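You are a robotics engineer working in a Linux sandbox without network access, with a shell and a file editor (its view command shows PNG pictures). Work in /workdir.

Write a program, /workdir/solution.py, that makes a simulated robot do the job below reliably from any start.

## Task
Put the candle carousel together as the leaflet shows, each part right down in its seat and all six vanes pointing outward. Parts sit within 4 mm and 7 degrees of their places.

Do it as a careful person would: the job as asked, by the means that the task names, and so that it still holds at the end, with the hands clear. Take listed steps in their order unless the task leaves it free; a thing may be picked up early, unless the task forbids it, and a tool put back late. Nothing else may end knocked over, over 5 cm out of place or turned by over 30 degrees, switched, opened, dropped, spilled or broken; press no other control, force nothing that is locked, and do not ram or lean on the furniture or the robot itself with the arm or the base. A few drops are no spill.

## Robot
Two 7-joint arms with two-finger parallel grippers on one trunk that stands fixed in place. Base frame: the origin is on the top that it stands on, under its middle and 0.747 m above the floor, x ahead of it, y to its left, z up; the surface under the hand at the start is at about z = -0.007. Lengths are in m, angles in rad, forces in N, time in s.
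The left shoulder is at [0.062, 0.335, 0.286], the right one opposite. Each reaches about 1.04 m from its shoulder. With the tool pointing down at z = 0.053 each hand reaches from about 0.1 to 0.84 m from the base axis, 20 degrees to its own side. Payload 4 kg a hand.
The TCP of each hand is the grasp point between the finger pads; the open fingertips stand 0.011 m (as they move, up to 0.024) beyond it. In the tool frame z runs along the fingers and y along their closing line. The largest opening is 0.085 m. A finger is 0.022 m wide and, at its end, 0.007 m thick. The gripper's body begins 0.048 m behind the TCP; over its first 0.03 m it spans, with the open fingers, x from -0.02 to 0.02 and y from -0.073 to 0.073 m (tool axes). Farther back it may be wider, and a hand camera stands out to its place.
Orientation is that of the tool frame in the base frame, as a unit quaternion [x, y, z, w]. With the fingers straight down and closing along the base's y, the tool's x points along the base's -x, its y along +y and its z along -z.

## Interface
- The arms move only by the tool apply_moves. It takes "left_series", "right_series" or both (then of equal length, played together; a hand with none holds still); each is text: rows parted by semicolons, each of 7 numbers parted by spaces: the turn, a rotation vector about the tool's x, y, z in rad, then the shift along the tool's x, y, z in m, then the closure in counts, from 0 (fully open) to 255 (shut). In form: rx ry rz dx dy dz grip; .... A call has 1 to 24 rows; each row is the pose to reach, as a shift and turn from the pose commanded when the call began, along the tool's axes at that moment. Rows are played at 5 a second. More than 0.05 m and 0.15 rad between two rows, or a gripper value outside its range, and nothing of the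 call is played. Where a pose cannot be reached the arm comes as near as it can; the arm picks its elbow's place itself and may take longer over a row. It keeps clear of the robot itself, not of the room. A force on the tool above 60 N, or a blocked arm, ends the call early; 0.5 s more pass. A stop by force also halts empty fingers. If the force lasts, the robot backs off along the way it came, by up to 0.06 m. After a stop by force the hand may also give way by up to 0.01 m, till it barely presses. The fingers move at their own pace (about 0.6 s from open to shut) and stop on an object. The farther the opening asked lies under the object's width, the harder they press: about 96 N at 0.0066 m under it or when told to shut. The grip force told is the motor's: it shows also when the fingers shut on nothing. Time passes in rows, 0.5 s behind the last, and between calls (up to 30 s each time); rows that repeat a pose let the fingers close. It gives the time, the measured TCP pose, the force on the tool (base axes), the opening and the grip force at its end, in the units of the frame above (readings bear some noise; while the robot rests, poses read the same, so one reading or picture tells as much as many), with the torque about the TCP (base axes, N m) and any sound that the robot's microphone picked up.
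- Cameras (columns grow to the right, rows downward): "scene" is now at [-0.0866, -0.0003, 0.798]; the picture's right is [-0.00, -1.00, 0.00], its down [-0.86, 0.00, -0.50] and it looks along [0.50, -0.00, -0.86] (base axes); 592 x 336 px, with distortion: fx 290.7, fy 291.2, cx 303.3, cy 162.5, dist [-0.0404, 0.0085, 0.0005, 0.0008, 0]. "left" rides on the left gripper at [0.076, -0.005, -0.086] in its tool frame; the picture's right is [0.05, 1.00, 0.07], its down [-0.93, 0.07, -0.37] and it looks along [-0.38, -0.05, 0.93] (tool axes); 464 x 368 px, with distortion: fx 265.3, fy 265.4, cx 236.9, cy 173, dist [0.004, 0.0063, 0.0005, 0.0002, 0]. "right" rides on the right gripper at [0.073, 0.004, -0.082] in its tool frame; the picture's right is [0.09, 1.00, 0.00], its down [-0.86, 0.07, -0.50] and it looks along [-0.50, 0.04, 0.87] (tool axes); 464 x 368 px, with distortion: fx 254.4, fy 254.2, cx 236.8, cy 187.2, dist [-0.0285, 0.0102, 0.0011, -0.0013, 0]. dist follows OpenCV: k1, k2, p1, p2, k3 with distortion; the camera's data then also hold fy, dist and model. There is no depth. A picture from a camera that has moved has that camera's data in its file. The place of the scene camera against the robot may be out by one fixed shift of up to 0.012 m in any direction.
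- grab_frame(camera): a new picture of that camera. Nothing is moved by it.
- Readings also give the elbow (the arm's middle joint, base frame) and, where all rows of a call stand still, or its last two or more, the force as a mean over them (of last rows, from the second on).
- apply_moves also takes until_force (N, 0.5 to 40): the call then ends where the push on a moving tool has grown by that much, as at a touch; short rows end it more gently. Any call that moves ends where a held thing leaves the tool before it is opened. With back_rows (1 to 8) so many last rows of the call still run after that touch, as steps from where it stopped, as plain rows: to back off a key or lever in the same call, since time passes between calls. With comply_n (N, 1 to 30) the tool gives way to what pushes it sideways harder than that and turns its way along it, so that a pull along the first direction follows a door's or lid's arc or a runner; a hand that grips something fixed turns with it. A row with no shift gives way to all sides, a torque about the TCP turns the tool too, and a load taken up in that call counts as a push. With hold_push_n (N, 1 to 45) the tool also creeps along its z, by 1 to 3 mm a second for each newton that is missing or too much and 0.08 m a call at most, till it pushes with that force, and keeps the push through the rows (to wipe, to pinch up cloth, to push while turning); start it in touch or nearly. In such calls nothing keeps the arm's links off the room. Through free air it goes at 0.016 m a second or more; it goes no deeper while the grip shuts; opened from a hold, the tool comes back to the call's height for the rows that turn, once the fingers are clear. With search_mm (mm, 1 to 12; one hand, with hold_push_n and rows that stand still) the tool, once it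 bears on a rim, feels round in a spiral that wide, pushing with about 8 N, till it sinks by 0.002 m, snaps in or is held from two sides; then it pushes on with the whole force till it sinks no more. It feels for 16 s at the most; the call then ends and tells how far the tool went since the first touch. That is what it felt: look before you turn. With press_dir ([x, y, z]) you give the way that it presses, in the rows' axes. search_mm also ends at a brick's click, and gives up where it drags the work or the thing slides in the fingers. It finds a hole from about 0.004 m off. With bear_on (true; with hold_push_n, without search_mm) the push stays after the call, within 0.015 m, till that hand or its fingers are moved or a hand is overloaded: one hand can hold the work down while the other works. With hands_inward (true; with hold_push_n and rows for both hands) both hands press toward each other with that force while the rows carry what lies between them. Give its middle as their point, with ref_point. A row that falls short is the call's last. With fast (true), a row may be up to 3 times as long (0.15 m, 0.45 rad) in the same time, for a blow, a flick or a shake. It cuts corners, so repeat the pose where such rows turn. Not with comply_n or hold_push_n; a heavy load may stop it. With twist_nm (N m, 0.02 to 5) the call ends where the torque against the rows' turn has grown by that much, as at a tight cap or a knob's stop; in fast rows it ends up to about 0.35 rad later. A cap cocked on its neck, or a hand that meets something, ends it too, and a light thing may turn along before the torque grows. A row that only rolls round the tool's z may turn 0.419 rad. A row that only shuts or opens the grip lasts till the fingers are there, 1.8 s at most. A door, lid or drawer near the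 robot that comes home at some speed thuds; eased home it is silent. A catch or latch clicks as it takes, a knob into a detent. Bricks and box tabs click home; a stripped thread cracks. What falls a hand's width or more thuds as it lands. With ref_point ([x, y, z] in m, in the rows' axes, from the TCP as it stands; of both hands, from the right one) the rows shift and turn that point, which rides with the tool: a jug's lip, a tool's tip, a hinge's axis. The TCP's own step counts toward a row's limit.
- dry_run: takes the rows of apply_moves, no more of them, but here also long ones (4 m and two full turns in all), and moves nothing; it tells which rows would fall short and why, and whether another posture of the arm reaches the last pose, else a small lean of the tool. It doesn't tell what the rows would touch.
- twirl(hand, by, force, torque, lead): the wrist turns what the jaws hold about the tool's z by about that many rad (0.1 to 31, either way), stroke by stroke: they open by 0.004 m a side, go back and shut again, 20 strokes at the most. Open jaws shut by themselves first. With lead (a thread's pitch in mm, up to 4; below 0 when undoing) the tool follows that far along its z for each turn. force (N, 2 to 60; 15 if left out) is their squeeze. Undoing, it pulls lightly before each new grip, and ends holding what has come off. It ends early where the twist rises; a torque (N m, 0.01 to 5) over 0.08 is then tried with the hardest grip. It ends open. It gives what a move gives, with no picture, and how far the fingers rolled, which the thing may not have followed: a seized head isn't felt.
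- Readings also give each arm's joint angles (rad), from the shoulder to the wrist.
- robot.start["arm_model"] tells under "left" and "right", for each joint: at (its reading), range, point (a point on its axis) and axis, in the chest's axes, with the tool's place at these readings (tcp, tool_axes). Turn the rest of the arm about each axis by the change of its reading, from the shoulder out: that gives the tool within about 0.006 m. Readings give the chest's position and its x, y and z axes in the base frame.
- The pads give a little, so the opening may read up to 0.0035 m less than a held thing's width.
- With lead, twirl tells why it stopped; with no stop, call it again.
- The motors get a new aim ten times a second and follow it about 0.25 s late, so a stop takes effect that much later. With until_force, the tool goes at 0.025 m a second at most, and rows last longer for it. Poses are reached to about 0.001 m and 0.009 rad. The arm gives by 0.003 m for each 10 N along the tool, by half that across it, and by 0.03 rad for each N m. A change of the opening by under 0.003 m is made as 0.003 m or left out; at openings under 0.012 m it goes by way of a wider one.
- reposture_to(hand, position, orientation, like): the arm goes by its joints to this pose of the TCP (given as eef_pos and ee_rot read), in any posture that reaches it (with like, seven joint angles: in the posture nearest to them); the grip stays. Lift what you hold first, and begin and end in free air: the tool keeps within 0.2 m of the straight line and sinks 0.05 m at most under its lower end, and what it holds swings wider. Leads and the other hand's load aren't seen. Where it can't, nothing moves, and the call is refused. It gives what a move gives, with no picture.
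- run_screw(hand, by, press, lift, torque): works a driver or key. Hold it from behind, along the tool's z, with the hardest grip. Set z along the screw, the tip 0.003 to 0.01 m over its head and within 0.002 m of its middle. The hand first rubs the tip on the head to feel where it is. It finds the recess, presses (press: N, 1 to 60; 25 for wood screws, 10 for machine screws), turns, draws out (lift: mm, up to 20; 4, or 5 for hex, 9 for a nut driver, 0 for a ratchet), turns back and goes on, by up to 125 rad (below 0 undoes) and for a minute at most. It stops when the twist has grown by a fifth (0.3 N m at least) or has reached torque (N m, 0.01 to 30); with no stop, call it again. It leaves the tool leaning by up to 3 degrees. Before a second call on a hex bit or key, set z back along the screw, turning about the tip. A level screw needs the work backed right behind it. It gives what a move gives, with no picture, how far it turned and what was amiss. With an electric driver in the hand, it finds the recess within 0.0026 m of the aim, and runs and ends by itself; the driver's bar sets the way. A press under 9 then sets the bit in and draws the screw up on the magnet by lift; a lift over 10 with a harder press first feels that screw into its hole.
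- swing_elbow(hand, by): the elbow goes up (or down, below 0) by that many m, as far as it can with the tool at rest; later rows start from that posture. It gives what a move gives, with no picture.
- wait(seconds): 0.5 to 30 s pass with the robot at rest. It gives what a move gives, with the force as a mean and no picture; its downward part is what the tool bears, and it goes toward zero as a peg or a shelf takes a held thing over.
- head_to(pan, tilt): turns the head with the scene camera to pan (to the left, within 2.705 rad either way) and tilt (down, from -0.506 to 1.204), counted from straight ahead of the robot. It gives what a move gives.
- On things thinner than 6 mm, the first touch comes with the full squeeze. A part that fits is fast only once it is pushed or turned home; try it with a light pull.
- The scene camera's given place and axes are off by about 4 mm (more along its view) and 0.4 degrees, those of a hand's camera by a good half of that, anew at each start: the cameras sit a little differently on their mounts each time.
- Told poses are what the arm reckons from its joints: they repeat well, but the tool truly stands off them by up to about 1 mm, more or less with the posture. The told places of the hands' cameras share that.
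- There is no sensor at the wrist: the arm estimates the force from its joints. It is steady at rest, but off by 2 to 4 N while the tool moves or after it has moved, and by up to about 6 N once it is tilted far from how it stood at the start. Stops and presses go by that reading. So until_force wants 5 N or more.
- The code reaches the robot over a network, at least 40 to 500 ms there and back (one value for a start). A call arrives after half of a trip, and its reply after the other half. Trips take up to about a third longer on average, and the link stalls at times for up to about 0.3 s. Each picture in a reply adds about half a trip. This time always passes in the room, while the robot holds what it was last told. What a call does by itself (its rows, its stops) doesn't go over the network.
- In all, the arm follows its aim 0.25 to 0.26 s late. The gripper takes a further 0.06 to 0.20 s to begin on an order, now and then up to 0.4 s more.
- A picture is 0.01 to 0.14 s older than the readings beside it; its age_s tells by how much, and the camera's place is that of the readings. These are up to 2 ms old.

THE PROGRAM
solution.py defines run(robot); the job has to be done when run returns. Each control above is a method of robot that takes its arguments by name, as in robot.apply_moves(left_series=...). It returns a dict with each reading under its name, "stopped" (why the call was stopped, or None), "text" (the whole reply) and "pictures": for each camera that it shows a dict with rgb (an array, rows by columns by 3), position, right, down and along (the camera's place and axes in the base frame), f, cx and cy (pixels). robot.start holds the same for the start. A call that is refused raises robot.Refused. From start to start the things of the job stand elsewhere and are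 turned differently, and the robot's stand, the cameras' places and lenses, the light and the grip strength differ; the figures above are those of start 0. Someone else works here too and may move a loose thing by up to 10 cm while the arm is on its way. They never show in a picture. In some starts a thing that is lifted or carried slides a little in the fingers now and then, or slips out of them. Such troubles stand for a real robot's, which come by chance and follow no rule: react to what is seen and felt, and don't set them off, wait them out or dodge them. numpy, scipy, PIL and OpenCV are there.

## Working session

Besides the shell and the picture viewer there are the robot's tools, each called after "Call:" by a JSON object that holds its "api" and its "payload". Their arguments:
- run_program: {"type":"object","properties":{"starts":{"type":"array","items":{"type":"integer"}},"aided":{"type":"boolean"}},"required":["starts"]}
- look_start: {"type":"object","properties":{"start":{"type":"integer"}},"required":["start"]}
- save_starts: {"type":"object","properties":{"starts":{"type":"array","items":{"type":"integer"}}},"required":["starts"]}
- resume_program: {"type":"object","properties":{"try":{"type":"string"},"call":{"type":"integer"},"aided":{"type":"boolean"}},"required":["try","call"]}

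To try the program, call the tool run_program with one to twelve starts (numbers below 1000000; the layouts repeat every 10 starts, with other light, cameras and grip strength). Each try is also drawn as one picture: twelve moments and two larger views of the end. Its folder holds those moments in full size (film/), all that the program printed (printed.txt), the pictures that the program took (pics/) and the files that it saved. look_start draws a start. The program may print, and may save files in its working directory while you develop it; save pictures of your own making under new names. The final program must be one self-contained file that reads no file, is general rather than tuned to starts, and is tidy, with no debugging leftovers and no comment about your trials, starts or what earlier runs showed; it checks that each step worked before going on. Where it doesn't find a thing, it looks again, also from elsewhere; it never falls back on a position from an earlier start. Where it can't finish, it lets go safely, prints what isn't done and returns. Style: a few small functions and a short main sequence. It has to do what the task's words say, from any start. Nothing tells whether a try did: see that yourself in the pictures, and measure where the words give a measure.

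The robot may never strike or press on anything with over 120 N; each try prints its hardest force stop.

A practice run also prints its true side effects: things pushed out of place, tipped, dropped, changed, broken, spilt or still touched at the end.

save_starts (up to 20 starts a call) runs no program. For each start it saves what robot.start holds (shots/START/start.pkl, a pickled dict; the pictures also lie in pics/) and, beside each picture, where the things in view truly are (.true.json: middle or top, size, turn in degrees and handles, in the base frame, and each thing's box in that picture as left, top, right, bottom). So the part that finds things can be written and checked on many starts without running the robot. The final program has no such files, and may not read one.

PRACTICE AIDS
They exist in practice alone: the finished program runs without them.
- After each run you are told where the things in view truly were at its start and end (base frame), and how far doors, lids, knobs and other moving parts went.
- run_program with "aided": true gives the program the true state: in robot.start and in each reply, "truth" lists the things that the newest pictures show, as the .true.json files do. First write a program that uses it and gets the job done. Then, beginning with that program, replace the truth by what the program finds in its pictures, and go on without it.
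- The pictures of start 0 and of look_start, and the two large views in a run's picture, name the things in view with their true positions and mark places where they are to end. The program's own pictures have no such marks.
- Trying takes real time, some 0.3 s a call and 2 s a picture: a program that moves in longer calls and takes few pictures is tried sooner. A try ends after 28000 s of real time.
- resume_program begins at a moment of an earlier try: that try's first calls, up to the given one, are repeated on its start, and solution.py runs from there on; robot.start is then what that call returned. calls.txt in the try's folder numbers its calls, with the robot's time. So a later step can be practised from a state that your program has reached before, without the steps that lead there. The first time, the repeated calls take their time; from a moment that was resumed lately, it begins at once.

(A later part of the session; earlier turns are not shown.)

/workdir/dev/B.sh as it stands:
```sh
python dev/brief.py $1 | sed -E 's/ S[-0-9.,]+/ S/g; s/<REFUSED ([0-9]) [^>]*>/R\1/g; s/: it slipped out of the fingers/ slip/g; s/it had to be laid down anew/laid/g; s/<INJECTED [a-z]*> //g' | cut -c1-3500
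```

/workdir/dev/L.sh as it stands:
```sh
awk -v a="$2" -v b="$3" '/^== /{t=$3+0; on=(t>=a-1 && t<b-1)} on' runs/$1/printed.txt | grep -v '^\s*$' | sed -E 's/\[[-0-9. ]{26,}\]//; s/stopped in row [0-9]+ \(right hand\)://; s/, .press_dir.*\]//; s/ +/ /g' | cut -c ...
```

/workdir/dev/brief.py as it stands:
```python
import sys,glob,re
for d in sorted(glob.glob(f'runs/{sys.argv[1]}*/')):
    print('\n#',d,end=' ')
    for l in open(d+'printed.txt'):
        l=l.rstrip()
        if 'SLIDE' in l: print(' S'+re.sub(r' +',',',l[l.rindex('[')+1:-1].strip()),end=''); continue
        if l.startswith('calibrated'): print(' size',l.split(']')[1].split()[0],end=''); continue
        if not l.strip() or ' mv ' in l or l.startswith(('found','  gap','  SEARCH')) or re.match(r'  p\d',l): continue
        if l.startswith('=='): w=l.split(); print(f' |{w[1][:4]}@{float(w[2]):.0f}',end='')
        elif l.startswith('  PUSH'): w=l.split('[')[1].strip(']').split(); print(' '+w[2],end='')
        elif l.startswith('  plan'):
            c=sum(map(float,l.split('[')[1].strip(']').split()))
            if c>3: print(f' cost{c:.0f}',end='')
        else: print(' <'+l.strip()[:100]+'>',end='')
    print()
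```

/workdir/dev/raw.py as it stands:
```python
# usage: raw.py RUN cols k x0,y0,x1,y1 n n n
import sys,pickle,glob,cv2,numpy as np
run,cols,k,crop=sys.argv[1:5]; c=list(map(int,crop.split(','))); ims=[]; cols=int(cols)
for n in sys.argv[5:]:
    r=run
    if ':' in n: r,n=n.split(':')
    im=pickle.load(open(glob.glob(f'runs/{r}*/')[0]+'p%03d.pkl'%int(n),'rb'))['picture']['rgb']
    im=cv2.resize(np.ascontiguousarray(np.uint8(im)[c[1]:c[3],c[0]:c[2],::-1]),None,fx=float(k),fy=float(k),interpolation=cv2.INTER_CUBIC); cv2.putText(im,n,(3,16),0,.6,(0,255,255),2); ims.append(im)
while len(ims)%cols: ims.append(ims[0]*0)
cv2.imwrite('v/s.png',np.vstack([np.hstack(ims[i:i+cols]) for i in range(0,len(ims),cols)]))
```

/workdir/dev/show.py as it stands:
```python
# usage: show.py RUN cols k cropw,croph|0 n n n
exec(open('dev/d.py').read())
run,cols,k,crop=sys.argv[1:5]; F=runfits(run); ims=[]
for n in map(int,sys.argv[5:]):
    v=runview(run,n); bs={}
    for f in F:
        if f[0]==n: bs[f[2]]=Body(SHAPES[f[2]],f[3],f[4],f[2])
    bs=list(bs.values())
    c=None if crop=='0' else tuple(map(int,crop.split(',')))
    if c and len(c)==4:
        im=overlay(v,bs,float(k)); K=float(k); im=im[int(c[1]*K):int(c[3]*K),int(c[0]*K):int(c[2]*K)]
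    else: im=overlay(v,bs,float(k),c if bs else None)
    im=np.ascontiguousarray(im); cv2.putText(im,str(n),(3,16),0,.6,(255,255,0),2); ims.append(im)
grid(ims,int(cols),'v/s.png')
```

Call:
{"api": "run_program", "payload": {"starts": [210,211,212,213,214,215,216,217,218,219]}}

```text
start 210: the program ran to its end; ended at 1020 s after 456 calls; force stops 0; side effects: none; picture: runs/037_start210/film.png
truly, at the start (base frame, m): carousel base middle [0.391, -0.154, 0.013], turned 137.0 degrees; turntable middle [0.209, -0.06, 0.066], turned 142.0 degrees; toy fir middle [0.165, 0.245, 0.021], turned 160.0 degrees; toy snowman middle [0.337, 0.068, 0.02], turned -177.0 degrees; turned post middle [0.417, 0.069, 0.055], turned 99.0 degrees; turned post middle [0.374, 0.015, 0.055], turned 115.0 degrees; cross beam middle [0.555, -0.102, -0.002], turned 142.0 degrees; small candle middle [0.259, 0.102, 0.025], turned 96.0 degrees; small candle middle [0.361, 0.183, 0.025], turned 116.0 degrees; small candle middle [0.375, 0.125, 0.025], turned 95.0 degrees; small candle middle [0.316, 0.167, 0.025], turned 140.0 degrees; vane hub middle [0.484, -0.326, 0.005], turned -156.0 degrees; vane middle [0.698, -0.294, 0.013], turned -46.0 degrees; vane middle [0.661, -0.33, 0.013], turned -46.0 degrees; vane middle [0.623, -0.366, 0.013], turned -46.0 degrees; vane middle [0.586, -0.401, 0.013], turned -46.0 degrees
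truly, at the end (base frame, m): carousel base middle [0.388, -0.151, 0.013], turned 137.0 degrees; turntable middle [0.388, -0.151, 0.085], turned 110.0 degrees; toy snowman middle [0.36, -0.162, 0.047], turned 155.0 degrees; turned post middle [0.335, -0.102, 0.071], turned 62.0 degrees; turned post middle [0.441, -0.2, 0.071], turned 75.0 degrees; cross beam middle [0.388, -0.151, 0.124], turned 137.0 degrees; small candle middle [0.372, -0.223, 0.044], turned -22.0 degrees; small candle middle [0.459, -0.129, 0.044], turned 145.0 degrees; small candle middle [0.405, -0.079, 0.044], turned -25.0 degrees; small candle middle [0.318, -0.173, 0.044], turned 51.0 degrees; vane hub middle [0.388, -0.151, 0.153], turned -119.0 degrees; vane middle [0.324, -0.152, 0.163], turned -179.0 degrees; vane middle [0.453, -0.15, 0.164], turned 1.0 degrees; vane middle [0.419, -0.095, 0.164], turned 61.0 degrees; vane middle [0.357, -0.208, 0.164], turned -119.0 degrees; vane middle [0.422, -0.206, 0.164], turned -59.0 degrees

start 211: the program ran to its end; ended at 917 s after 459 calls; force stops 0; side effects: none; picture: runs/037_start211/film.png
truly, at the start (base frame, m): carousel base middle [0.416, -0.053, 0.018], turned 146.0 degrees; turntable middle [0.205, 0.044, 0.073], turned 164.0 degrees; toy fir middle [0.159, 0.152, 0.027], turned -58.0 degrees; toy snowman middle [0.124, -0.099, 0.026], turned 76.0 degrees; turned post middle [0.332, 0.106, 0.062], turned 157.0 degrees; turned post middle [0.41, 0.163, 0.062], turned 121.0 degrees; cross beam middle [0.538, 0.043, 0.003], turned 143.0 degrees; small candle middle [0.363, 0.151, 0.031], turned 129.0 degrees; small candle middle [0.262, 0.178, 0.031], turned 129.0 degrees; small candle middle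 [0.327, 0.244, 0.031], turned 141.0 degrees; small candle middle [0.304, 0.159, 0.031], turned 167.0 degrees; vane hub middle [0.528, -0.196, 0.01], turned -47.0 degrees; vane middle [0.768, -0.17, 0.019], turned -46.0 degrees; vane middle [0.729, -0.208, 0.019], turned -46.0 degrees; vane middle [0.69, -0.245, 0.019], turned -46.0 degrees; vane middle [0.651, -0.282, 0.019], turned -46.0 degrees
truly, at the end (base frame, m): carousel base middle [0.416, -0.052, 0.018], turned 146.0 degrees; turntable middle [0.416, -0.052, 0.094], turned 136.0 degrees; toy fir middle [0.438, -0.03, 0.055], turned -87.0 degrees; toy snowman middle [0.394, -0.075, 0.054], turned -29.0 degrees; turned post middle [0.355, -0.01, 0.079], turned 110.0 degrees; turned post middle [0.478, -0.094, 0.079], turned 84.0 degrees; cross beam middle [0.417, -0.052, 0.134], turned 146.0 degrees; small candle middle [0.422, 0.024, 0.05], turned -41.0 degrees; small candle middle [0.411, -0.129, 0.05], turned 33.0 degrees; small candle middle [0.347, -0.086, 0.05], turned -11.0 degrees; vane hub middle [0.416, -0.052, 0.164], turned 13.0 degrees; vane middle [0.436, 0.012, 0.175], turned 73.0 degrees; vane middle [0.37, -0.003, 0.175], turned 133.0 degrees; vane middle [0.351, -0.067, 0.175], turned -167.0 degrees; vane middle [0.482, -0.037, 0.175], turned 13.0 degrees; vane middle [0.462, -0.101, 0.175], turned -47.0 degrees

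start 212: the program ran to its end; ended at 958 s after 455 calls; force stops 0; side effects: none; picture: runs/037_start212/film.png
truly, at the start (base frame, m): carousel base middle [0.389, -0.102, 0.014], turned 127.0 degrees; turntable middle [0.198, 0.04, 0.067], turned 150.0 degrees; toy fir middle [0.217, -0.204, 0.023], turned 32.0 degrees; toy snowman middle [0.191, 0.189, 0.022], turned 158.0 degrees; turned post middle [0.325, 0.063, 0.056], turned 142.0 degrees; turned post middle [0.26, 0.144, 0.056], turned 163.0 degrees; cross beam middle [0.565, 0.002, 0.0], turned 117.0 degrees; small candle middle [0.436, 0.146, 0.027], turned 166.0 degrees; small candle middle [0.365, 0.198, 0.027], turned 107.0 degrees; small candle middle [0.334, 0.13, 0.027], turned 165.0 degrees; small candle middle [0.306, 0.245, 0.027], turned 159.0 degrees; vane hub middle [0.488, -0.244, 0.006], turned 172.0 degrees; vane middle [0.726, -0.357, 0.001], turned 31.0 degrees; vane middle [0.716, -0.2, 0.015], turned -44.0 degrees; vane middle [0.68, -0.237, 0.015], turned -44.0 degrees; vane middle [0.644, -0.274, 0.015], turned -44.0 degrees
truly, at the end (base frame, m): carousel base middle [0.388, -0.103, 0.014], turned 127.0 degrees; turntable middle [0.388, -0.103, 0.087], turned 138.0 degrees; toy fir middle [0.408, -0.08, 0.05], turned 33.0 degrees; toy snowman middle [0.367, -0.126, 0.048], turned 132.0 degrees; turned post middle [0.431, -0.161, 0.073], turned 83.0 degrees; turned post middle [0.344, -0.046, 0.073], turned 176.0 degrees; cross beam middle [0.387, -0.103, 0.125], turned -53.0 degrees; small candle middle [0.461, -0.094, 0.045], turned 77.0 degrees; small candle middle [0.359, -0.171, 0.045], turned 157.0 degrees; small candle middle [0.417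, -0.035, 0.045], turned -164.0 degrees; small candle middle [0.314, -0.112, 0.045], turned 43.0 degrees; vane hub middle [0.388, -0.103, 0.154], turned -114.0 degrees; vane middle [0.413, -0.044, 0.165], turned 66.0 degrees; vane middle [0.452, -0.096, 0.165], turned 6.0 degrees; vane middle [0.324, -0.11, 0.165], turned -174.0 degrees; vane middle [0.426, -0.155, 0.165], turned -54.0 degrees

start 213: the program ran to its end; ended at 1591 s after 708 calls; force stops 0; side effects: none; picture: runs/037_start213/film.png
truly, at the start (base frame, m): carousel base middle [0.383, -0.082, 0.019], turned -58.0 degrees; turntable middle [0.096, -0.105, 0.076], turned 62.0 degrees; toy fir middle [0.237, 0.193, 0.028], turned 108.0 degrees; toy snowman middle [0.143, 0.045, 0.027], turned -69.0 degrees; turned post middle [0.414, 0.103, 0.064], turned 171.0 degrees; turned post middle [0.228, 0.066, 0.064], turned 142.0 degrees; cross beam middle [0.573, 0.0, 0.004], turned 138.0 degrees; small candle middle [0.258, 0.131, 0.032], turned 165.0 degrees; small candle middle [0.32, 0.142, 0.032], turned 127.0 degrees; small candle middle [0.33, 0.101, 0.032], turned 104.0 degrees; small candle middle [0.279, 0.244, 0.032], turned 125.0 degrees; vane hub middle [0.584, -0.161, 0.011], turned -142.0 degrees; vane middle [0.769, -0.173, 0.02], turned -46.0 degrees; vane middle [0.729, -0.211, 0.02], turned -46.0 degrees; vane middle [0.689, -0.249, 0.02], turned -46.0 degrees; vane middle [0.649, -0.288, 0.02], turned -46.0 degrees
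truly, at the end (base frame, m): carousel base middle [0.383, -0.082, 0.019], turned -58.0 degrees; turntable middle [0.383, -0.082, 0.097], turned -6.0 degrees; toy fir middle [0.38, -0.114, 0.057], turned 134.0 degrees; toy snowman middle [0.386, -0.05, 0.056], turned 61.0 degrees; turned post middle [0.342, -0.016, 0.082], turned -175.0 degrees; turned post middle [0.424, -0.147, 0.082], turned 72.0 degrees; cross beam middle [0.382, -0.082, 0.138], turned -58.0 degrees; small candle middle [0.304, -0.085, 0.052], turned -89.0 degrees; small candle middle [0.42, -0.012, 0.052], turned 63.0 degrees; small candle middle [0.346, -0.152, 0.052], turned 72.0 degrees; small candle middle [0.462, -0.079, 0.052], turned 106.0 degrees; vane hub middle [0.383, -0.082, 0.169], turned -115.0 degrees; vane middle [0.314, -0.087, 0.181], turned -175.0 degrees; vane middle [0.412, -0.019, 0.181], turned 65.0 degrees; vane middle [0.353, -0.144, 0.181], turned -115.0 degrees; vane middle [0.344, -0.025, 0.181], turned 125.0 degrees

start 214: the program ran to its end; ended at 1279 s after 544 calls; force stops 0; side effects: none; picture: runs/037_start214/film.png
truly, at the start (base frame, m): carousel base middle [0.449, -0.05, 0.013], turned 154.0 degrees; turntable middle [0.155, -0.133, 0.068], turned -155.0 degrees; toy fir middle [0.187, 0.209, 0.022], turned -134.0 degrees; toy snowman middle [0.281, 0.182, 0.02], turned -28.0 degrees; turned post middle [0.332, 0.051, 0.056], turned 113.0 degrees; turned post middle [0.356, 0.101, 0.056], turned 126.0 degrees; cross beam middle [0.527, 0.083, -0.002], turned -36.0 degrees; small candle middle [0.431, 0.192, 0.026], turned 134.0 degrees; small candle middle [0.373, 0.134, 0.026], turned 110.0 degrees; small candle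 middle [0.314, 0.217, 0.026], turned 176.0 degrees; small candle middle [0.23, 0.202, 0.026], turned 158.0 degrees; vane hub middle [0.661, -0.071, 0.004], turned -1.0 degrees; vane middle [0.873, -0.239, -0.001], turned -78.0 degrees; vane middle [0.735, -0.175, 0.014], turned -39.0 degrees; vane middle [0.701, -0.217, 0.014], turned -39.0 degrees; vane middle [0.667, -0.258, 0.014], turned -39.0 degrees
truly, at the end (base frame, m): carousel base middle [0.45, -0.049, 0.013], turned 154.0 degrees; turntable middle [0.45, -0.049, 0.088], turned 170.0 degrees; toy fir middle [0.444, -0.08, 0.05], turned -118.0 degrees; toy snowman middle [0.455, -0.018, 0.048], turned 157.0 degrees; turned post middle [0.382, -0.016, 0.073], turned 84.0 degrees; turned post middle [0.517, -0.082, 0.073], turned 82.0 degrees; cross beam middle [0.45, -0.049, 0.128], turned -26.0 degrees; small candle middle [0.513, -0.006, 0.045], turned 64.0 degrees; small candle middle [0.455, -0.125, 0.045], turned -18.0 degrees; small candle middle [0.386, -0.092, 0.045], turned 106.0 degrees; small candle middle [0.444, 0.027, 0.045], turned 36.0 degrees; vane hub middle [0.45, -0.049, 0.158], turned 2.0 degrees; vane middle [0.481, 0.01, 0.168], turned 62.0 degrees; vane middle [0.486, -0.106, 0.169], turned -58.0 degrees; vane middle [0.418, -0.108, 0.17], turned -118.0 degrees; vane middle [0.415, 0.008, 0.169], turned 122.0 degrees

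start 215: the program ran to its end; ended at 1079 s after 483 calls; force stops 0; side effects: none; picture: runs/037_start215/film.png
truly, at the start (base frame, m): carousel base middle [0.34, -0.17, 0.013], turned 118.0 degrees; turntable middle [0.137, -0.064, 0.069], turned -52.0 degrees; toy fir middle [0.059, 0.078, 0.022], turned 149.0 degrees; toy snowman middle [0.129, 0.077, 0.021], turned 95.0 degrees; turned post middle [0.288, 0.035, 0.058], turned 159.0 degrees; turned post middle [0.207, 0.071, 0.058], turned 160.0 degrees; cross beam middle [0.432, -0.01, -0.002], turned -37.0 degrees; small candle middle [0.337, 0.062, 0.026], turned 162.0 degrees; small candle middle [0.263, 0.004, 0.026], turned 104.0 degrees; small candle middle [0.265, 0.066, 0.026], turned 173.0 degrees; small candle middle [0.254, 0.155, 0.026], turned 131.0 degrees; vane hub middle [0.598, -0.117, 0.005], turned -99.0 degrees; vane middle [0.765, -0.232, -0.001], turned -22.0 degrees; vane middle [0.663, -0.244, 0.014], turned -40.0 degrees; vane middle [0.628, -0.286, 0.014], turned -40.0 degrees; vane middle [0.593, -0.329, 0.014], turned -40.0 degrees
truly, at the end (base frame, m): carousel base middle [0.34, -0.17, 0.013], turned 118.0 degrees; turntable middle [0.34, -0.17, 0.09], turned 0.0 degrees; toy fir middle [0.339, -0.138, 0.051], turned 171.0 degrees; turned post middle [0.304, -0.102, 0.075], turned 159.0 degrees; turned post middle [0.376, -0.238, 0.075], turned 86.0 degrees; cross beam middle [0.34, -0.17, 0.131], turned 118.0 degrees; small candle middle [0.381, -0.103, 0.046], turned 143.0 degrees; small candle middle [0.261, -0.167, 0.046], turned -37.0 degrees; small candle middle [0.298, -0.237, 0.046], turned 46.0 degrees; small candle middle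 [0.418, -0.173, 0.046], turned 113.0 degrees; vane hub middle [0.339, -0.17, 0.162], turned -60.0 degrees; vane middle [0.305, -0.111, 0.173], turned 120.0 degrees; vane middle [0.305, -0.229, 0.173], turned -120.0 degrees; vane middle [0.271, -0.17, 0.173], turned -180.0 degrees; vane middle [0.374, -0.111, 0.173], turned 60.0 degrees; vane middle [0.374, -0.229, 0.174], turned -60.0 degrees

start 216: the program ran to its end; ended at 1039 s after 454 calls; force stops 0; side effects: none; picture: runs/037_start216/film.png
truly, at the start (base frame, m): carousel base middle [0.414, -0.212, 0.011], turned -9.0 degrees; turntable middle [0.191, -0.073, 0.065], turned -1.0 degrees; toy fir middle [0.158, 0.077, 0.02], turned 135.0 degrees; toy snowman middle [0.259, 0.079, 0.019], turned 9.0 degrees; turned post middle [0.285, 0.022, 0.054], turned 121.0 degrees; turned post middle [0.212, 0.043, 0.054], turned 168.0 degrees; cross beam middle [0.443, 0.025, -0.004], turned -34.0 degrees; small candle middle [0.399, -0.003, 0.024], turned 161.0 degrees; small candle middle [0.311, 0.073, 0.024], turned 121.0 degrees; small candle middle [0.189, 0.132, 0.024], turned 157.0 degrees; small candle middle [0.079, 0.149, 0.024], turned 165.0 degrees; vane hub middle [0.563, -0.074, 0.003], turned -149.0 degrees; vane middle [0.773, -0.219, 0.012], turned -45.0 degrees; vane middle [0.736, -0.257, 0.012], turned -45.0 degrees; vane middle [0.698, -0.294, 0.012], turned -45.0 degrees; vane middle [0.661, -0.332, 0.012], turned -45.0 degrees
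truly, at the end (base frame, m): carousel base middle [0.413, -0.212, 0.011], turned -9.0 degrees; turntable middle [0.413, -0.211, 0.085], turned -16.0 degrees; toy fir middle [0.422, -0.182, 0.047], turned 133.0 degrees; toy snowman middle [0.405, -0.241, 0.046], turned -177.0 degrees; turned post middle [0.486, -0.223, 0.071], turned 88.0 degrees; turned post middle [0.34, -0.2, 0.071], turned 121.0 degrees; cross beam middle [0.413, -0.211, 0.125], turned -9.0 degrees; small candle middle [0.366, -0.271, 0.043], turned 127.0 degrees; small candle middle [0.441, -0.282, 0.043], turned 93.0 degrees; small candle middle [0.461, -0.152, 0.043], turned 93.0 degrees; small candle middle [0.386, -0.141, 0.043], turned -99.0 degrees; vane hub middle [0.413, -0.212, 0.155], turned -128.0 degrees; vane middle [0.454, -0.159, 0.166], turned 52.0 degrees; vane middle [0.348, -0.202, 0.166], turned 172.0 degrees; vane middle [0.388, -0.15, 0.166], turned 112.0 degrees; vane middle [0.479, -0.221, 0.166], turned -8.0 degrees

start 217: the program ran to its end; ended at 1091 s after 490 calls; force stops 0; side effects: none; picture: runs/037_start217/film.png
truly, at the start (base frame, m): carousel base middle [0.38, -0.15, 0.014], turned 166.0 degrees; turntable middle [0.14, -0.052, 0.069], turned 156.0 degrees; toy fir middle [0.337, 0.19, 0.023], turned -82.0 degrees; toy snowman middle [0.079, 0.129, 0.022], turned -108.0 degrees; turned post middle [0.259, -0.019, 0.057], turned 139.0 degrees; turned post middle [0.286, 0.048, 0.057], turned 155.0 degrees; cross beam middle [0.467, -0.012, 0.0], turned 140.0 degrees; small candle middle [0.359, 0.079, 0.027], turned 121.0 degrees; small candle middle [0.251, 0.082, 0.027], turned 107.0 degrees; small candle middle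 [0.149, 0.133, 0.027], turned 110.0 degrees; small candle middle [0.211, 0.159, 0.027], turned 151.0 degrees; vane hub middle [0.624, -0.107, 0.006], turned 154.0 degrees; vane middle [0.723, -0.257, 0.015], turned -42.0 degrees; vane middle [0.687, -0.296, 0.015], turned -42.0 degrees; vane middle [0.652, -0.335, 0.015], turned -42.0 degrees; vane middle [0.616, -0.375, 0.015], turned -42.0 degrees
truly, at the end (base frame, m): carousel base middle [0.375, -0.24, 0.014], turned 166.0 degrees; turntable middle [0.375, -0.24, 0.088], turned -177.0 degrees; toy fir middle [0.373, -0.209, 0.051], turned -4.0 degrees; turned post middle [0.303, -0.222, 0.074], turned 103.0 degrees; turned post middle [0.446, -0.258, 0.074], turned 106.0 degrees; cross beam middle [0.375, -0.24, 0.128], turned 166.0 degrees; small candle middle [0.395, -0.313, 0.046], turned 28.0 degrees; small candle middle [0.322, -0.295, 0.046], turned -19.0 degrees; small candle middle [0.354, -0.168, 0.046], turned -31.0 degrees; vane hub middle [0.375, -0.24, 0.158], turned 168.0 degrees; vane middle [0.33, -0.289, 0.168], turned -132.0 degrees; vane middle [0.419, -0.192, 0.169], turned 48.0 degrees; vane middle [0.395, -0.303, 0.167], turned -72.0 degrees; vane middle [0.31, -0.226, 0.17], turned 168.0 degrees; vane middle [0.439, -0.255, 0.168], turned -12.0 degrees; vane middle [0.355, -0.178, 0.17], turned 108.0 degrees

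start 218: the program ran to its end; ended at 995 s after 477 calls; force stops 0; side effects: none; picture: runs/037_start218/film.png
truly, at the start (base frame, m): carousel base middle [0.403, -0.11, 0.011], turned 148.0 degrees; turntable middle [0.185, -0.07, 0.068], turned 32.0 degrees; toy fir middle [0.107, 0.252, 0.021], turned 100.0 degrees; toy snowman middle [0.238, 0.11, 0.019], turned -120.0 degrees; turned post middle [0.275, 0.047, 0.056], turned 177.0 degrees; turned post middle [0.187, 0.054, 0.056], turned 153.0 degrees; cross beam middle [0.475, 0.034, -0.004], turned 150.0 degrees; small candle middle [0.341, 0.09, 0.025], turned 120.0 degrees; small candle middle [0.298, 0.126, 0.025], turned 148.0 degrees; small candle middle [0.191, 0.116, 0.025], turned 123.0 degrees; small candle middle [0.24, 0.17, 0.025], turned 112.0 degrees; vane hub middle [0.619, -0.076, 0.003], turned -16.0 degrees; vane middle [0.845, -0.247, -0.003], turned -31.0 degrees; vane middle [0.721, -0.243, 0.012], turned -43.0 degrees; vane middle [0.684, -0.283, 0.012], turned -43.0 degrees; vane middle [0.646, -0.323, 0.012], turned -43.0 degrees
truly, at the end (base frame, m): carousel base middle [0.403, -0.109, 0.011], turned 148.0 degrees; turntable middle [0.403, -0.109, 0.088], turned 19.0 degrees; toy fir middle [0.393, -0.079, 0.049], turned -98.0 degrees; toy snowman middle [0.414, -0.139, 0.048], turned 125.0 degrees; turned post middle [0.468, -0.149, 0.073], turned 141.0 degrees; turned post middle [0.339, -0.069, 0.073], turned 115.0 degrees; cross beam middle [0.403, -0.109, 0.129], turned 148.0 degrees; small candle middle [0.406, -0.031, 0.044], turned 96.0 degrees; small candle middle [0.334, -0.146, 0.044], turned 116.0 degrees; small candle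 middle [0.401, -0.188, 0.044], turned 125.0 degrees; small candle middle [0.472, -0.072, 0.044], turned 25.0 degrees; vane hub middle [0.403, -0.109, 0.16], turned 0.0 degrees; vane middle [0.37, -0.05, 0.171], turned 120.0 degrees; vane middle [0.369, -0.168, 0.171], turned -120.0 degrees; vane middle [0.472, -0.11, 0.17], turned 0.0 degrees; vane middle [0.335, -0.109, 0.172], turned 180.0 degrees

start 219: the program ran to its end; ended at 893 s after 451 calls; force stops 0; side effects: none; picture: runs/037_start219/film.png
truly, at the start (base frame, m): carousel base middle [0.429, -0.122, 0.015], turned 156.0 degrees; turntable middle [0.126, -0.087, 0.07], turned 105.0 degrees; toy fir middle [0.392, 0.073, 0.024], turned 45.0 degrees; toy snowman middle [0.427, 0.164, 0.022], turned 35.0 degrees; turned post middle [0.441, 0.1, 0.058], turned 134.0 degrees; turned post middle [0.22, 0.027, 0.058], turned 113.0 degrees; cross beam middle [0.55, 0.02, 0.0], turned 132.0 degrees; small candle middle [0.473, 0.147, 0.028], turned 134.0 degrees; small candle middle [0.29, 0.055, 0.028], turned 130.0 degrees; small candle middle [0.367, 0.213, 0.028], turned 162.0 degrees; small candle middle [0.319, 0.229, 0.028], turned 96.0 degrees; vane hub middle [0.652, -0.087, 0.006], turned -142.0 degrees; vane middle [0.768, -0.213, 0.016], turned -49.0 degrees; vane middle [0.727, -0.248, 0.015], turned -49.0 degrees; vane middle [0.686, -0.283, 0.016], turned -49.0 degrees; vane middle [0.645, -0.318, 0.015], turned -49.0 degrees
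truly, at the end (base frame, m): carousel base middle [0.429, -0.122, 0.015], turned 156.0 degrees; turntable middle [0.429, -0.122, 0.09], turned 136.0 degrees; toy fir middle [0.451, -0.099, 0.052], turned -62.0 degrees; toy snowman middle [0.407, -0.144, 0.05], turned 115.0 degrees; turned post middle [0.497, -0.152, 0.076], turned 114.0 degrees; turned post middle [0.36, -0.091, 0.076], turned 76.0 degrees; cross beam middle [0.429, -0.122, 0.131], turned 156.0 degrees; small candle middle [0.491, -0.077, 0.047], turned 143.0 degrees; small candle middle [0.437, -0.198, 0.047], turned 33.0 degrees; small candle middle [0.421, -0.045, 0.047], turned 148.0 degrees; small candle middle [0.366, -0.166, 0.047], turned -147.0 degrees; vane hub middle [0.429, -0.121, 0.161], turned -113.0 degrees; vane middle [0.496, -0.114, 0.172], turned 7.0 degrees; vane middle [0.389, -0.067, 0.172], turned 127.0 degrees; vane middle [0.362, -0.129, 0.172], turned -173.0 degrees; vane middle [0.469, -0.176, 0.173], turned -53.0 degrees
```

```bash
cd /workdir; sed -i 's/^bash dev\/B.sh $1 | sed -E .s\/<seats/&/' dev/C.sh; cat > dev/C.sh <<'E'
# only the eventful steps
bash dev/B.sh $1 | sed -E 's/<(seats|RACK) [^>]*> //g; s/\|[a-z]+@[0-9]+ (size [0-9.]+ )?(cost[0-9] )?(S )*-?[0-2]\.[0-9]? ?//g' | grep -v '^$'
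E
bash dev/C.sh 037 | cut -c1-1200; grep -h RACK runs/037*/printed.txt | awk '{print $2-$3}' | sort -n | head -4 | xargs; grep -l "Stopped\|Traceback" runs/037*/printed.txt; ls runs/037_start210/film runs/037_start210/pics | head -20
```

```text
# runs/037_start210/  
# runs/037_start211/  |vane@844 cost3 4.3 1.3
# runs/037_start212/  |vane@623 cost11 -0.2 |vane@676 cost11 -0. |vane@722 cost18 S -0.3 |vane@774 cost16 S -0.6 |vane@834 cost10 -0.7 
# runs/037_start213/  |vane@864 cost6 <vane slip> |vane@1049 cost5 <vane: the fingers met something on their way down> |vane@1069 cost40 cost14 <vane: the fingers met something on their way down> |vane@1152 cost40 cost9 <vane: the fingers did not get it> |vane@1241 cost8 <vane: the fingers met something on their way down> |vane@1291 cost40 cost40 cost20 <vane: laid> |vane@1397 cost40 cost18 <vane: laid> 
# runs/037_start214/  |vane@728 cost42 1.6 |vane@784 cost42 1. |vane@843 cost42 0.5 |vane@899 cost45 0.7 |vane@962 cost43 1.1 |vane@1014 cost40 cost6 <MISSED vane p137> <vane: a part has been moved> |vane@1059 cost40 cost6 <vane: laid> 
# runs/037_start215/  |vane@687 cost13 15.7 15.9 15.8 16. 0.1 |vane@787 R3 0.2 
# runs/037_start216/  |vane@963 cost3 3.
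# runs/037_start217/  |turn@0 size 1.082 <turntable: the base is not where it was seen> 
# runs/037_start218/  |fir@155 cost4 R3 R2 R1 R0 S S 8.9 8.9 8.9 8.9 9. 8.7 -0.3 |snow@249 cost3 6. -0.5 |vane@666 cost4 R2 S -0.1 |vane@790 17.1 1.8 
# runs/037_start219/  |snow@208 R3 -0.6 
0.18 0.2 0.22 0.26
runs/037_start210/film:
00_0s.png
01_29s.png
02_78s.png
03_133s.png
04_191s.png
05_245s.png
06_341s.png
07_423s.png
08_588s.png
09_730s.png
10_957s.png
11_1020s.png

runs/037_start210/pics:
000_left.json
000_left.png
000_right.json
000_right.png
000_scene.json
```

```bash
cd /workdir && export OMP_NUM_THREADS=1 OPENBLAS_NUM_THREADS=1; args=""; for d in runs/037*; do n=$(ls $d/p[0-9]*.pkl | wc -l); args="$args ${d#runs/}:$n"; done; python dev/raw.py 037 4 0.85 0,0,464,368 $args; bash dev/L.sh 037_start213 1049 1291 150 | grep -v "swing\|carrier\|leaflet\|found rack"
```

```text
== vane 1048.8
 plan [4.7]
 p140 approach vane q 0.70 0.63 [-1.3 1. 0.1] [-1.1 0.6 1.1]
 mv t=1066 [ 610. -247. 68.] e [-0.3 0.4 -1.1] [-0.1 -0.1 -0. ] F [0.2, -3.8, 2.7] gap 26.4 
 p141 approach vane q 0.67 0.56 [ 0.4 -0.3 0.2] [-0. 0.3 -0.1]
 mv t=1069 [ 605. -251. 50.] e [ 6. 4. 14.3] [ 0.2 -0. 0.1] F [-0.1, -1.5, 3.6] gap 26.4 {'until_force': 6} the force on the tool changed by as much a
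vane: the fingers met something on their way down
== vane 1068.6
 mv t=1072 [ 595. -253. 317.] e [-0.4 0.4 -0.5] [-0.1 -0.1 0.1] F [-0.6, -2.2, 0.2] gap 26.4 
 mv t=1074 [ 593. -253. 318.] e [-1.8 0.7 0.4] [-0.1 -0.1 0.1] F [-1.1, -0.4, 1.4] gap 85.2 
seats vane 0.13 4 [ 0.03 0.19 -0.12]
found vane [ 583. -248. 14.][0.77 0.58]27
 plan [40]
 mv t=1110 [ 193. -132. 434.] e [ 0.3 0.1 -0.1] [0. 0.1 0.1] F [0.4, 0.0, -0.9] gap 85.2 
 mv t=1111 [ 193. -131. 434.] e [ 0.1 0.3 -0.3] [-0. 0.2 0.1] F [0.2, -0.8, -0.9] gap 85.2 
 plan [13.5]
 p156 approach vane q 0.69 0.63 [-0.4 1. -0. ] [-1.1 1.1 0.2]
 mv t=1149 [ 591. -252. 72.] e [ 0.2 -0.1 0. ] [ 0.2 -0. -0.3] F [-0.1, -2.7, 3.0] gap 28.8 
 p157 approach vane q 0.57 0.41 [ 0.1 -0.1 0.4] [ 0.2 -0.1 -0.2]
 mv t=1152 [ 591. -252. 48.] e [1. 0.8 8.2] [0.1 0. 0. ] F [-2.1, -0.1, 3.8] gap 28.8 {'until_force': 6} the force on the tool changed by as much as w
vane: the fingers met something on their way down
== vane 1152.0
 mv t=1155 [ 591. -252. 319.] e [-0.3 0.1 -1.2] [-0. 0.1 -0.1] F [-1.1, -2.0, 3.3] gap 28.8 
 mv t=1157 [ 591. -252. 320.] e [-0.2 0.3 0.1] [ 0. 0. -0.] F [-1.0, -2.4, 3.2] gap 85.2 
seats vane 0.1 4 [ 1.57 -0.76 -2.39]
found vane [ 583. -248. 14.][0.77 0.54]27
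 plan [40]
 mv t=1192 [150. -87. 434.] e [-0.2 0.3 0. ] [-0.1 -0.1 0.1] F [1.0, -0.2, -1.6] gap 85.2 
 mv t=1194 [150. -86. 433.] e [-0.2 0.6 -0.4] [-0.1 0. 0.1] F [1.0, -0.3, -1.6] gap 85.2 
 plan [9.2]
 p172 approach vane q 0.70 0.64 [-0.9 1.1 0.2] [-0.8 0.3 0.4]
 mv t=1235 [ 551. -267. 62.] e [-0.1 0.4 -0.4] [ 0.1 0.1 -0. ] F [-0.6, 0.5, 0.6] gap 29.6 
 p173 approach vane q 0.64 0.49 [-0. -0.4 0.3] [-0.2 1. 0.1]
 mv t=1238 [ 576. -263. 35.] e [-0.5 -0.3 0.5] [-0.2 -0.2 -0.2] F [-3.6, -0.6, 2.8] gap 29.2 {'until_force': 6} 
 mv t=1240 [ 576. -263. 34.] e [-0.1 0.1 0.1] [-0.1 0.1 -0. ] F [-0.9, -0.7, 1.2] gap 0.0 
 gap 0.0 0.0128 Hold(point=(16, 0, 5.6), width=12.4, reach=3.6, slack=8, yaw=0, roll=np.float64(67.5))
 mv t=1241 [ 576. -263. 34.] e [-0.1 0.1 0.1] [-0.1 0.1 -0. ] F [-0.5, -1.1, 0.2] gap 24.8 
vane: the fingers did not get it
== vane 1241.0
 mv t=1245 [ 576. -263. 319.] e [-0.3 -0.2 0.2] [-0.1 0.1 -0. ] F [-1.0, -0.3, -0.1] gap 24.8 
 mv t=1246 [ 577. -263. 318.] e [ 0.2 0.1 -0.1] [-0.1 0.1 -0. ] F [-0.7, -0.3, -0.5] gap 85.2 
seats vane 0.1 4 [-0.38 0.03 0.95]
found vane [ 593. -245. 14.][0.78 0.57]27
 plan [7.6]
 p181 approach vane q 0.74 0.71 [-0.3 0.4 0.2] [-1.4 0.5 0.1]
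 mv t=1288 [ 618. -237. 69.] e [ 0.4 -0.1 -0.2] [ 0.1 -0.2 -0.1] F [-0.2, -2.9, 3.3] gap 25.6 
 p182 approach vane q 0.72 0.67 [-0.1 -0. -0.4] [-0.7 1.6 0.3]
 mv t=1291 [ 612. -243. 50.] e [ 4.2 2.7 11.5] [ 0.2 -0.4 -0.1] F [-0.6, -2.1, 4.3] gap 25.6 {'until_force': 6} the force on the tool changed by as mu
vane: the fingers met something on their way down
```

View /workdir/v/s.png

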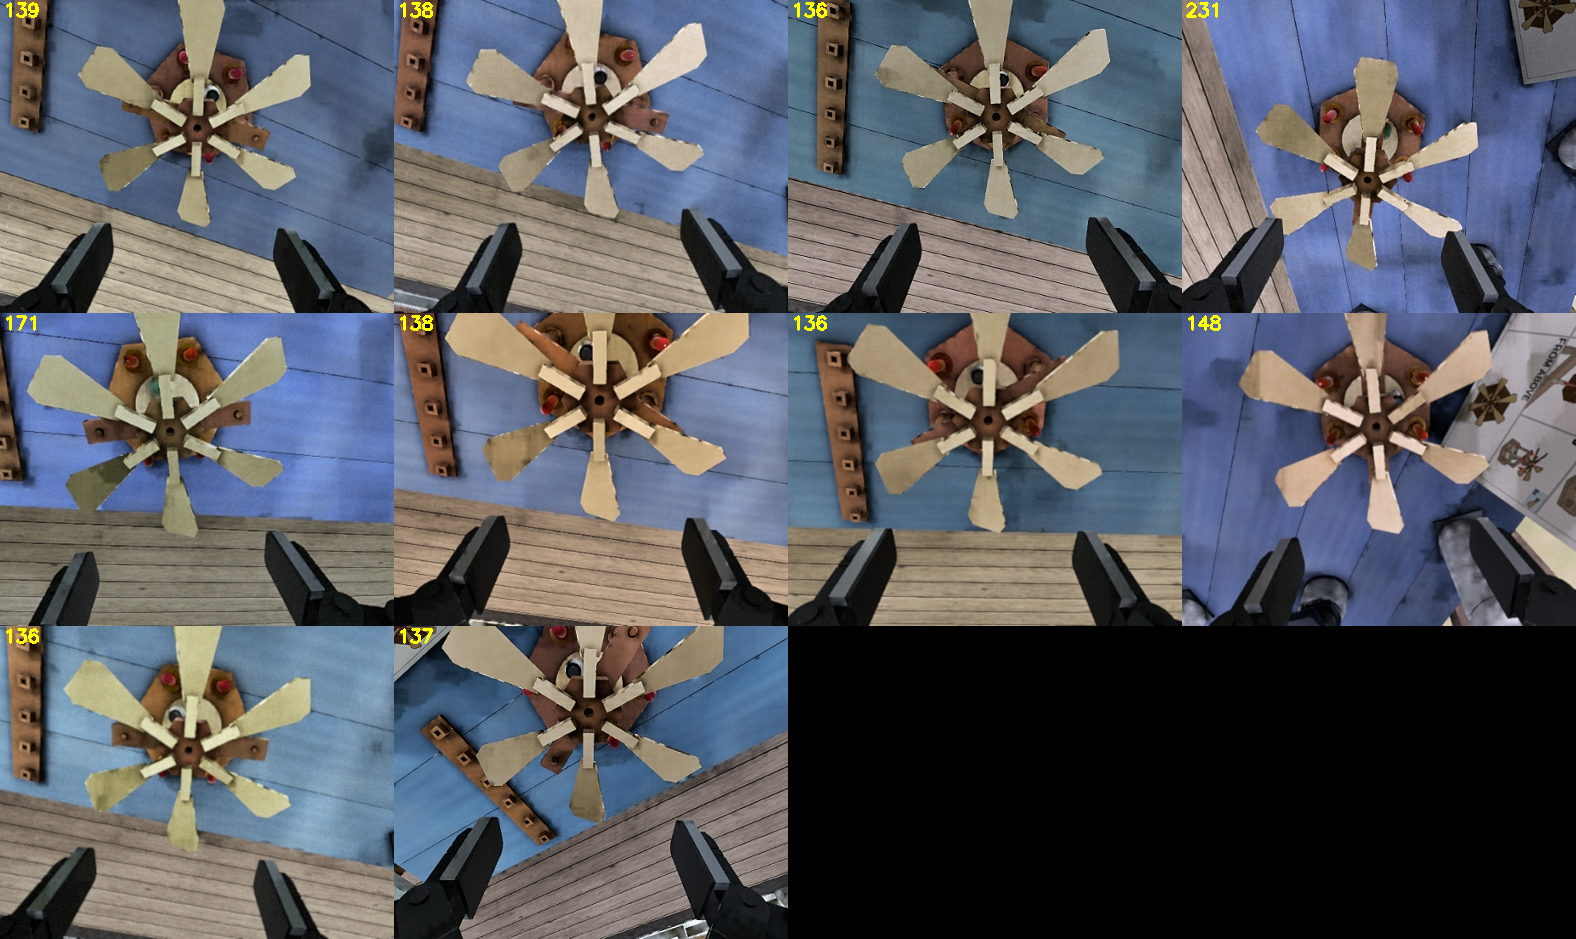

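```bash
cd /workdir && export OMP_NUM_THREADS=1 OPENBLAS_NUM_THREADS=1; grep "found rack" runs/037_start213/printed.txt | cut -c1-80; python dev/show.py 037_start213 3 1.0 0 140 141 157 173 181 182
```

```text
found rack [ 616. -251.   -3.][0.64 0.35]0
found rack [ 647. -246.   -3.][0.71 0.49]0
found rack [ 646. -222.   -4.][0.67 0.44]0
found rack [ 628. -239.   -4.][0.69 0.47]0
found rack [ 629. -248.   -3.][0.66 0.44]0
found rack [ 641. -237.   -3.][0.76 0.53]0
found rack [ 629. -246.   -3.][0.69 0.47]0
found rack [ 652. -224.   -3.][0.68 0.47]0
```

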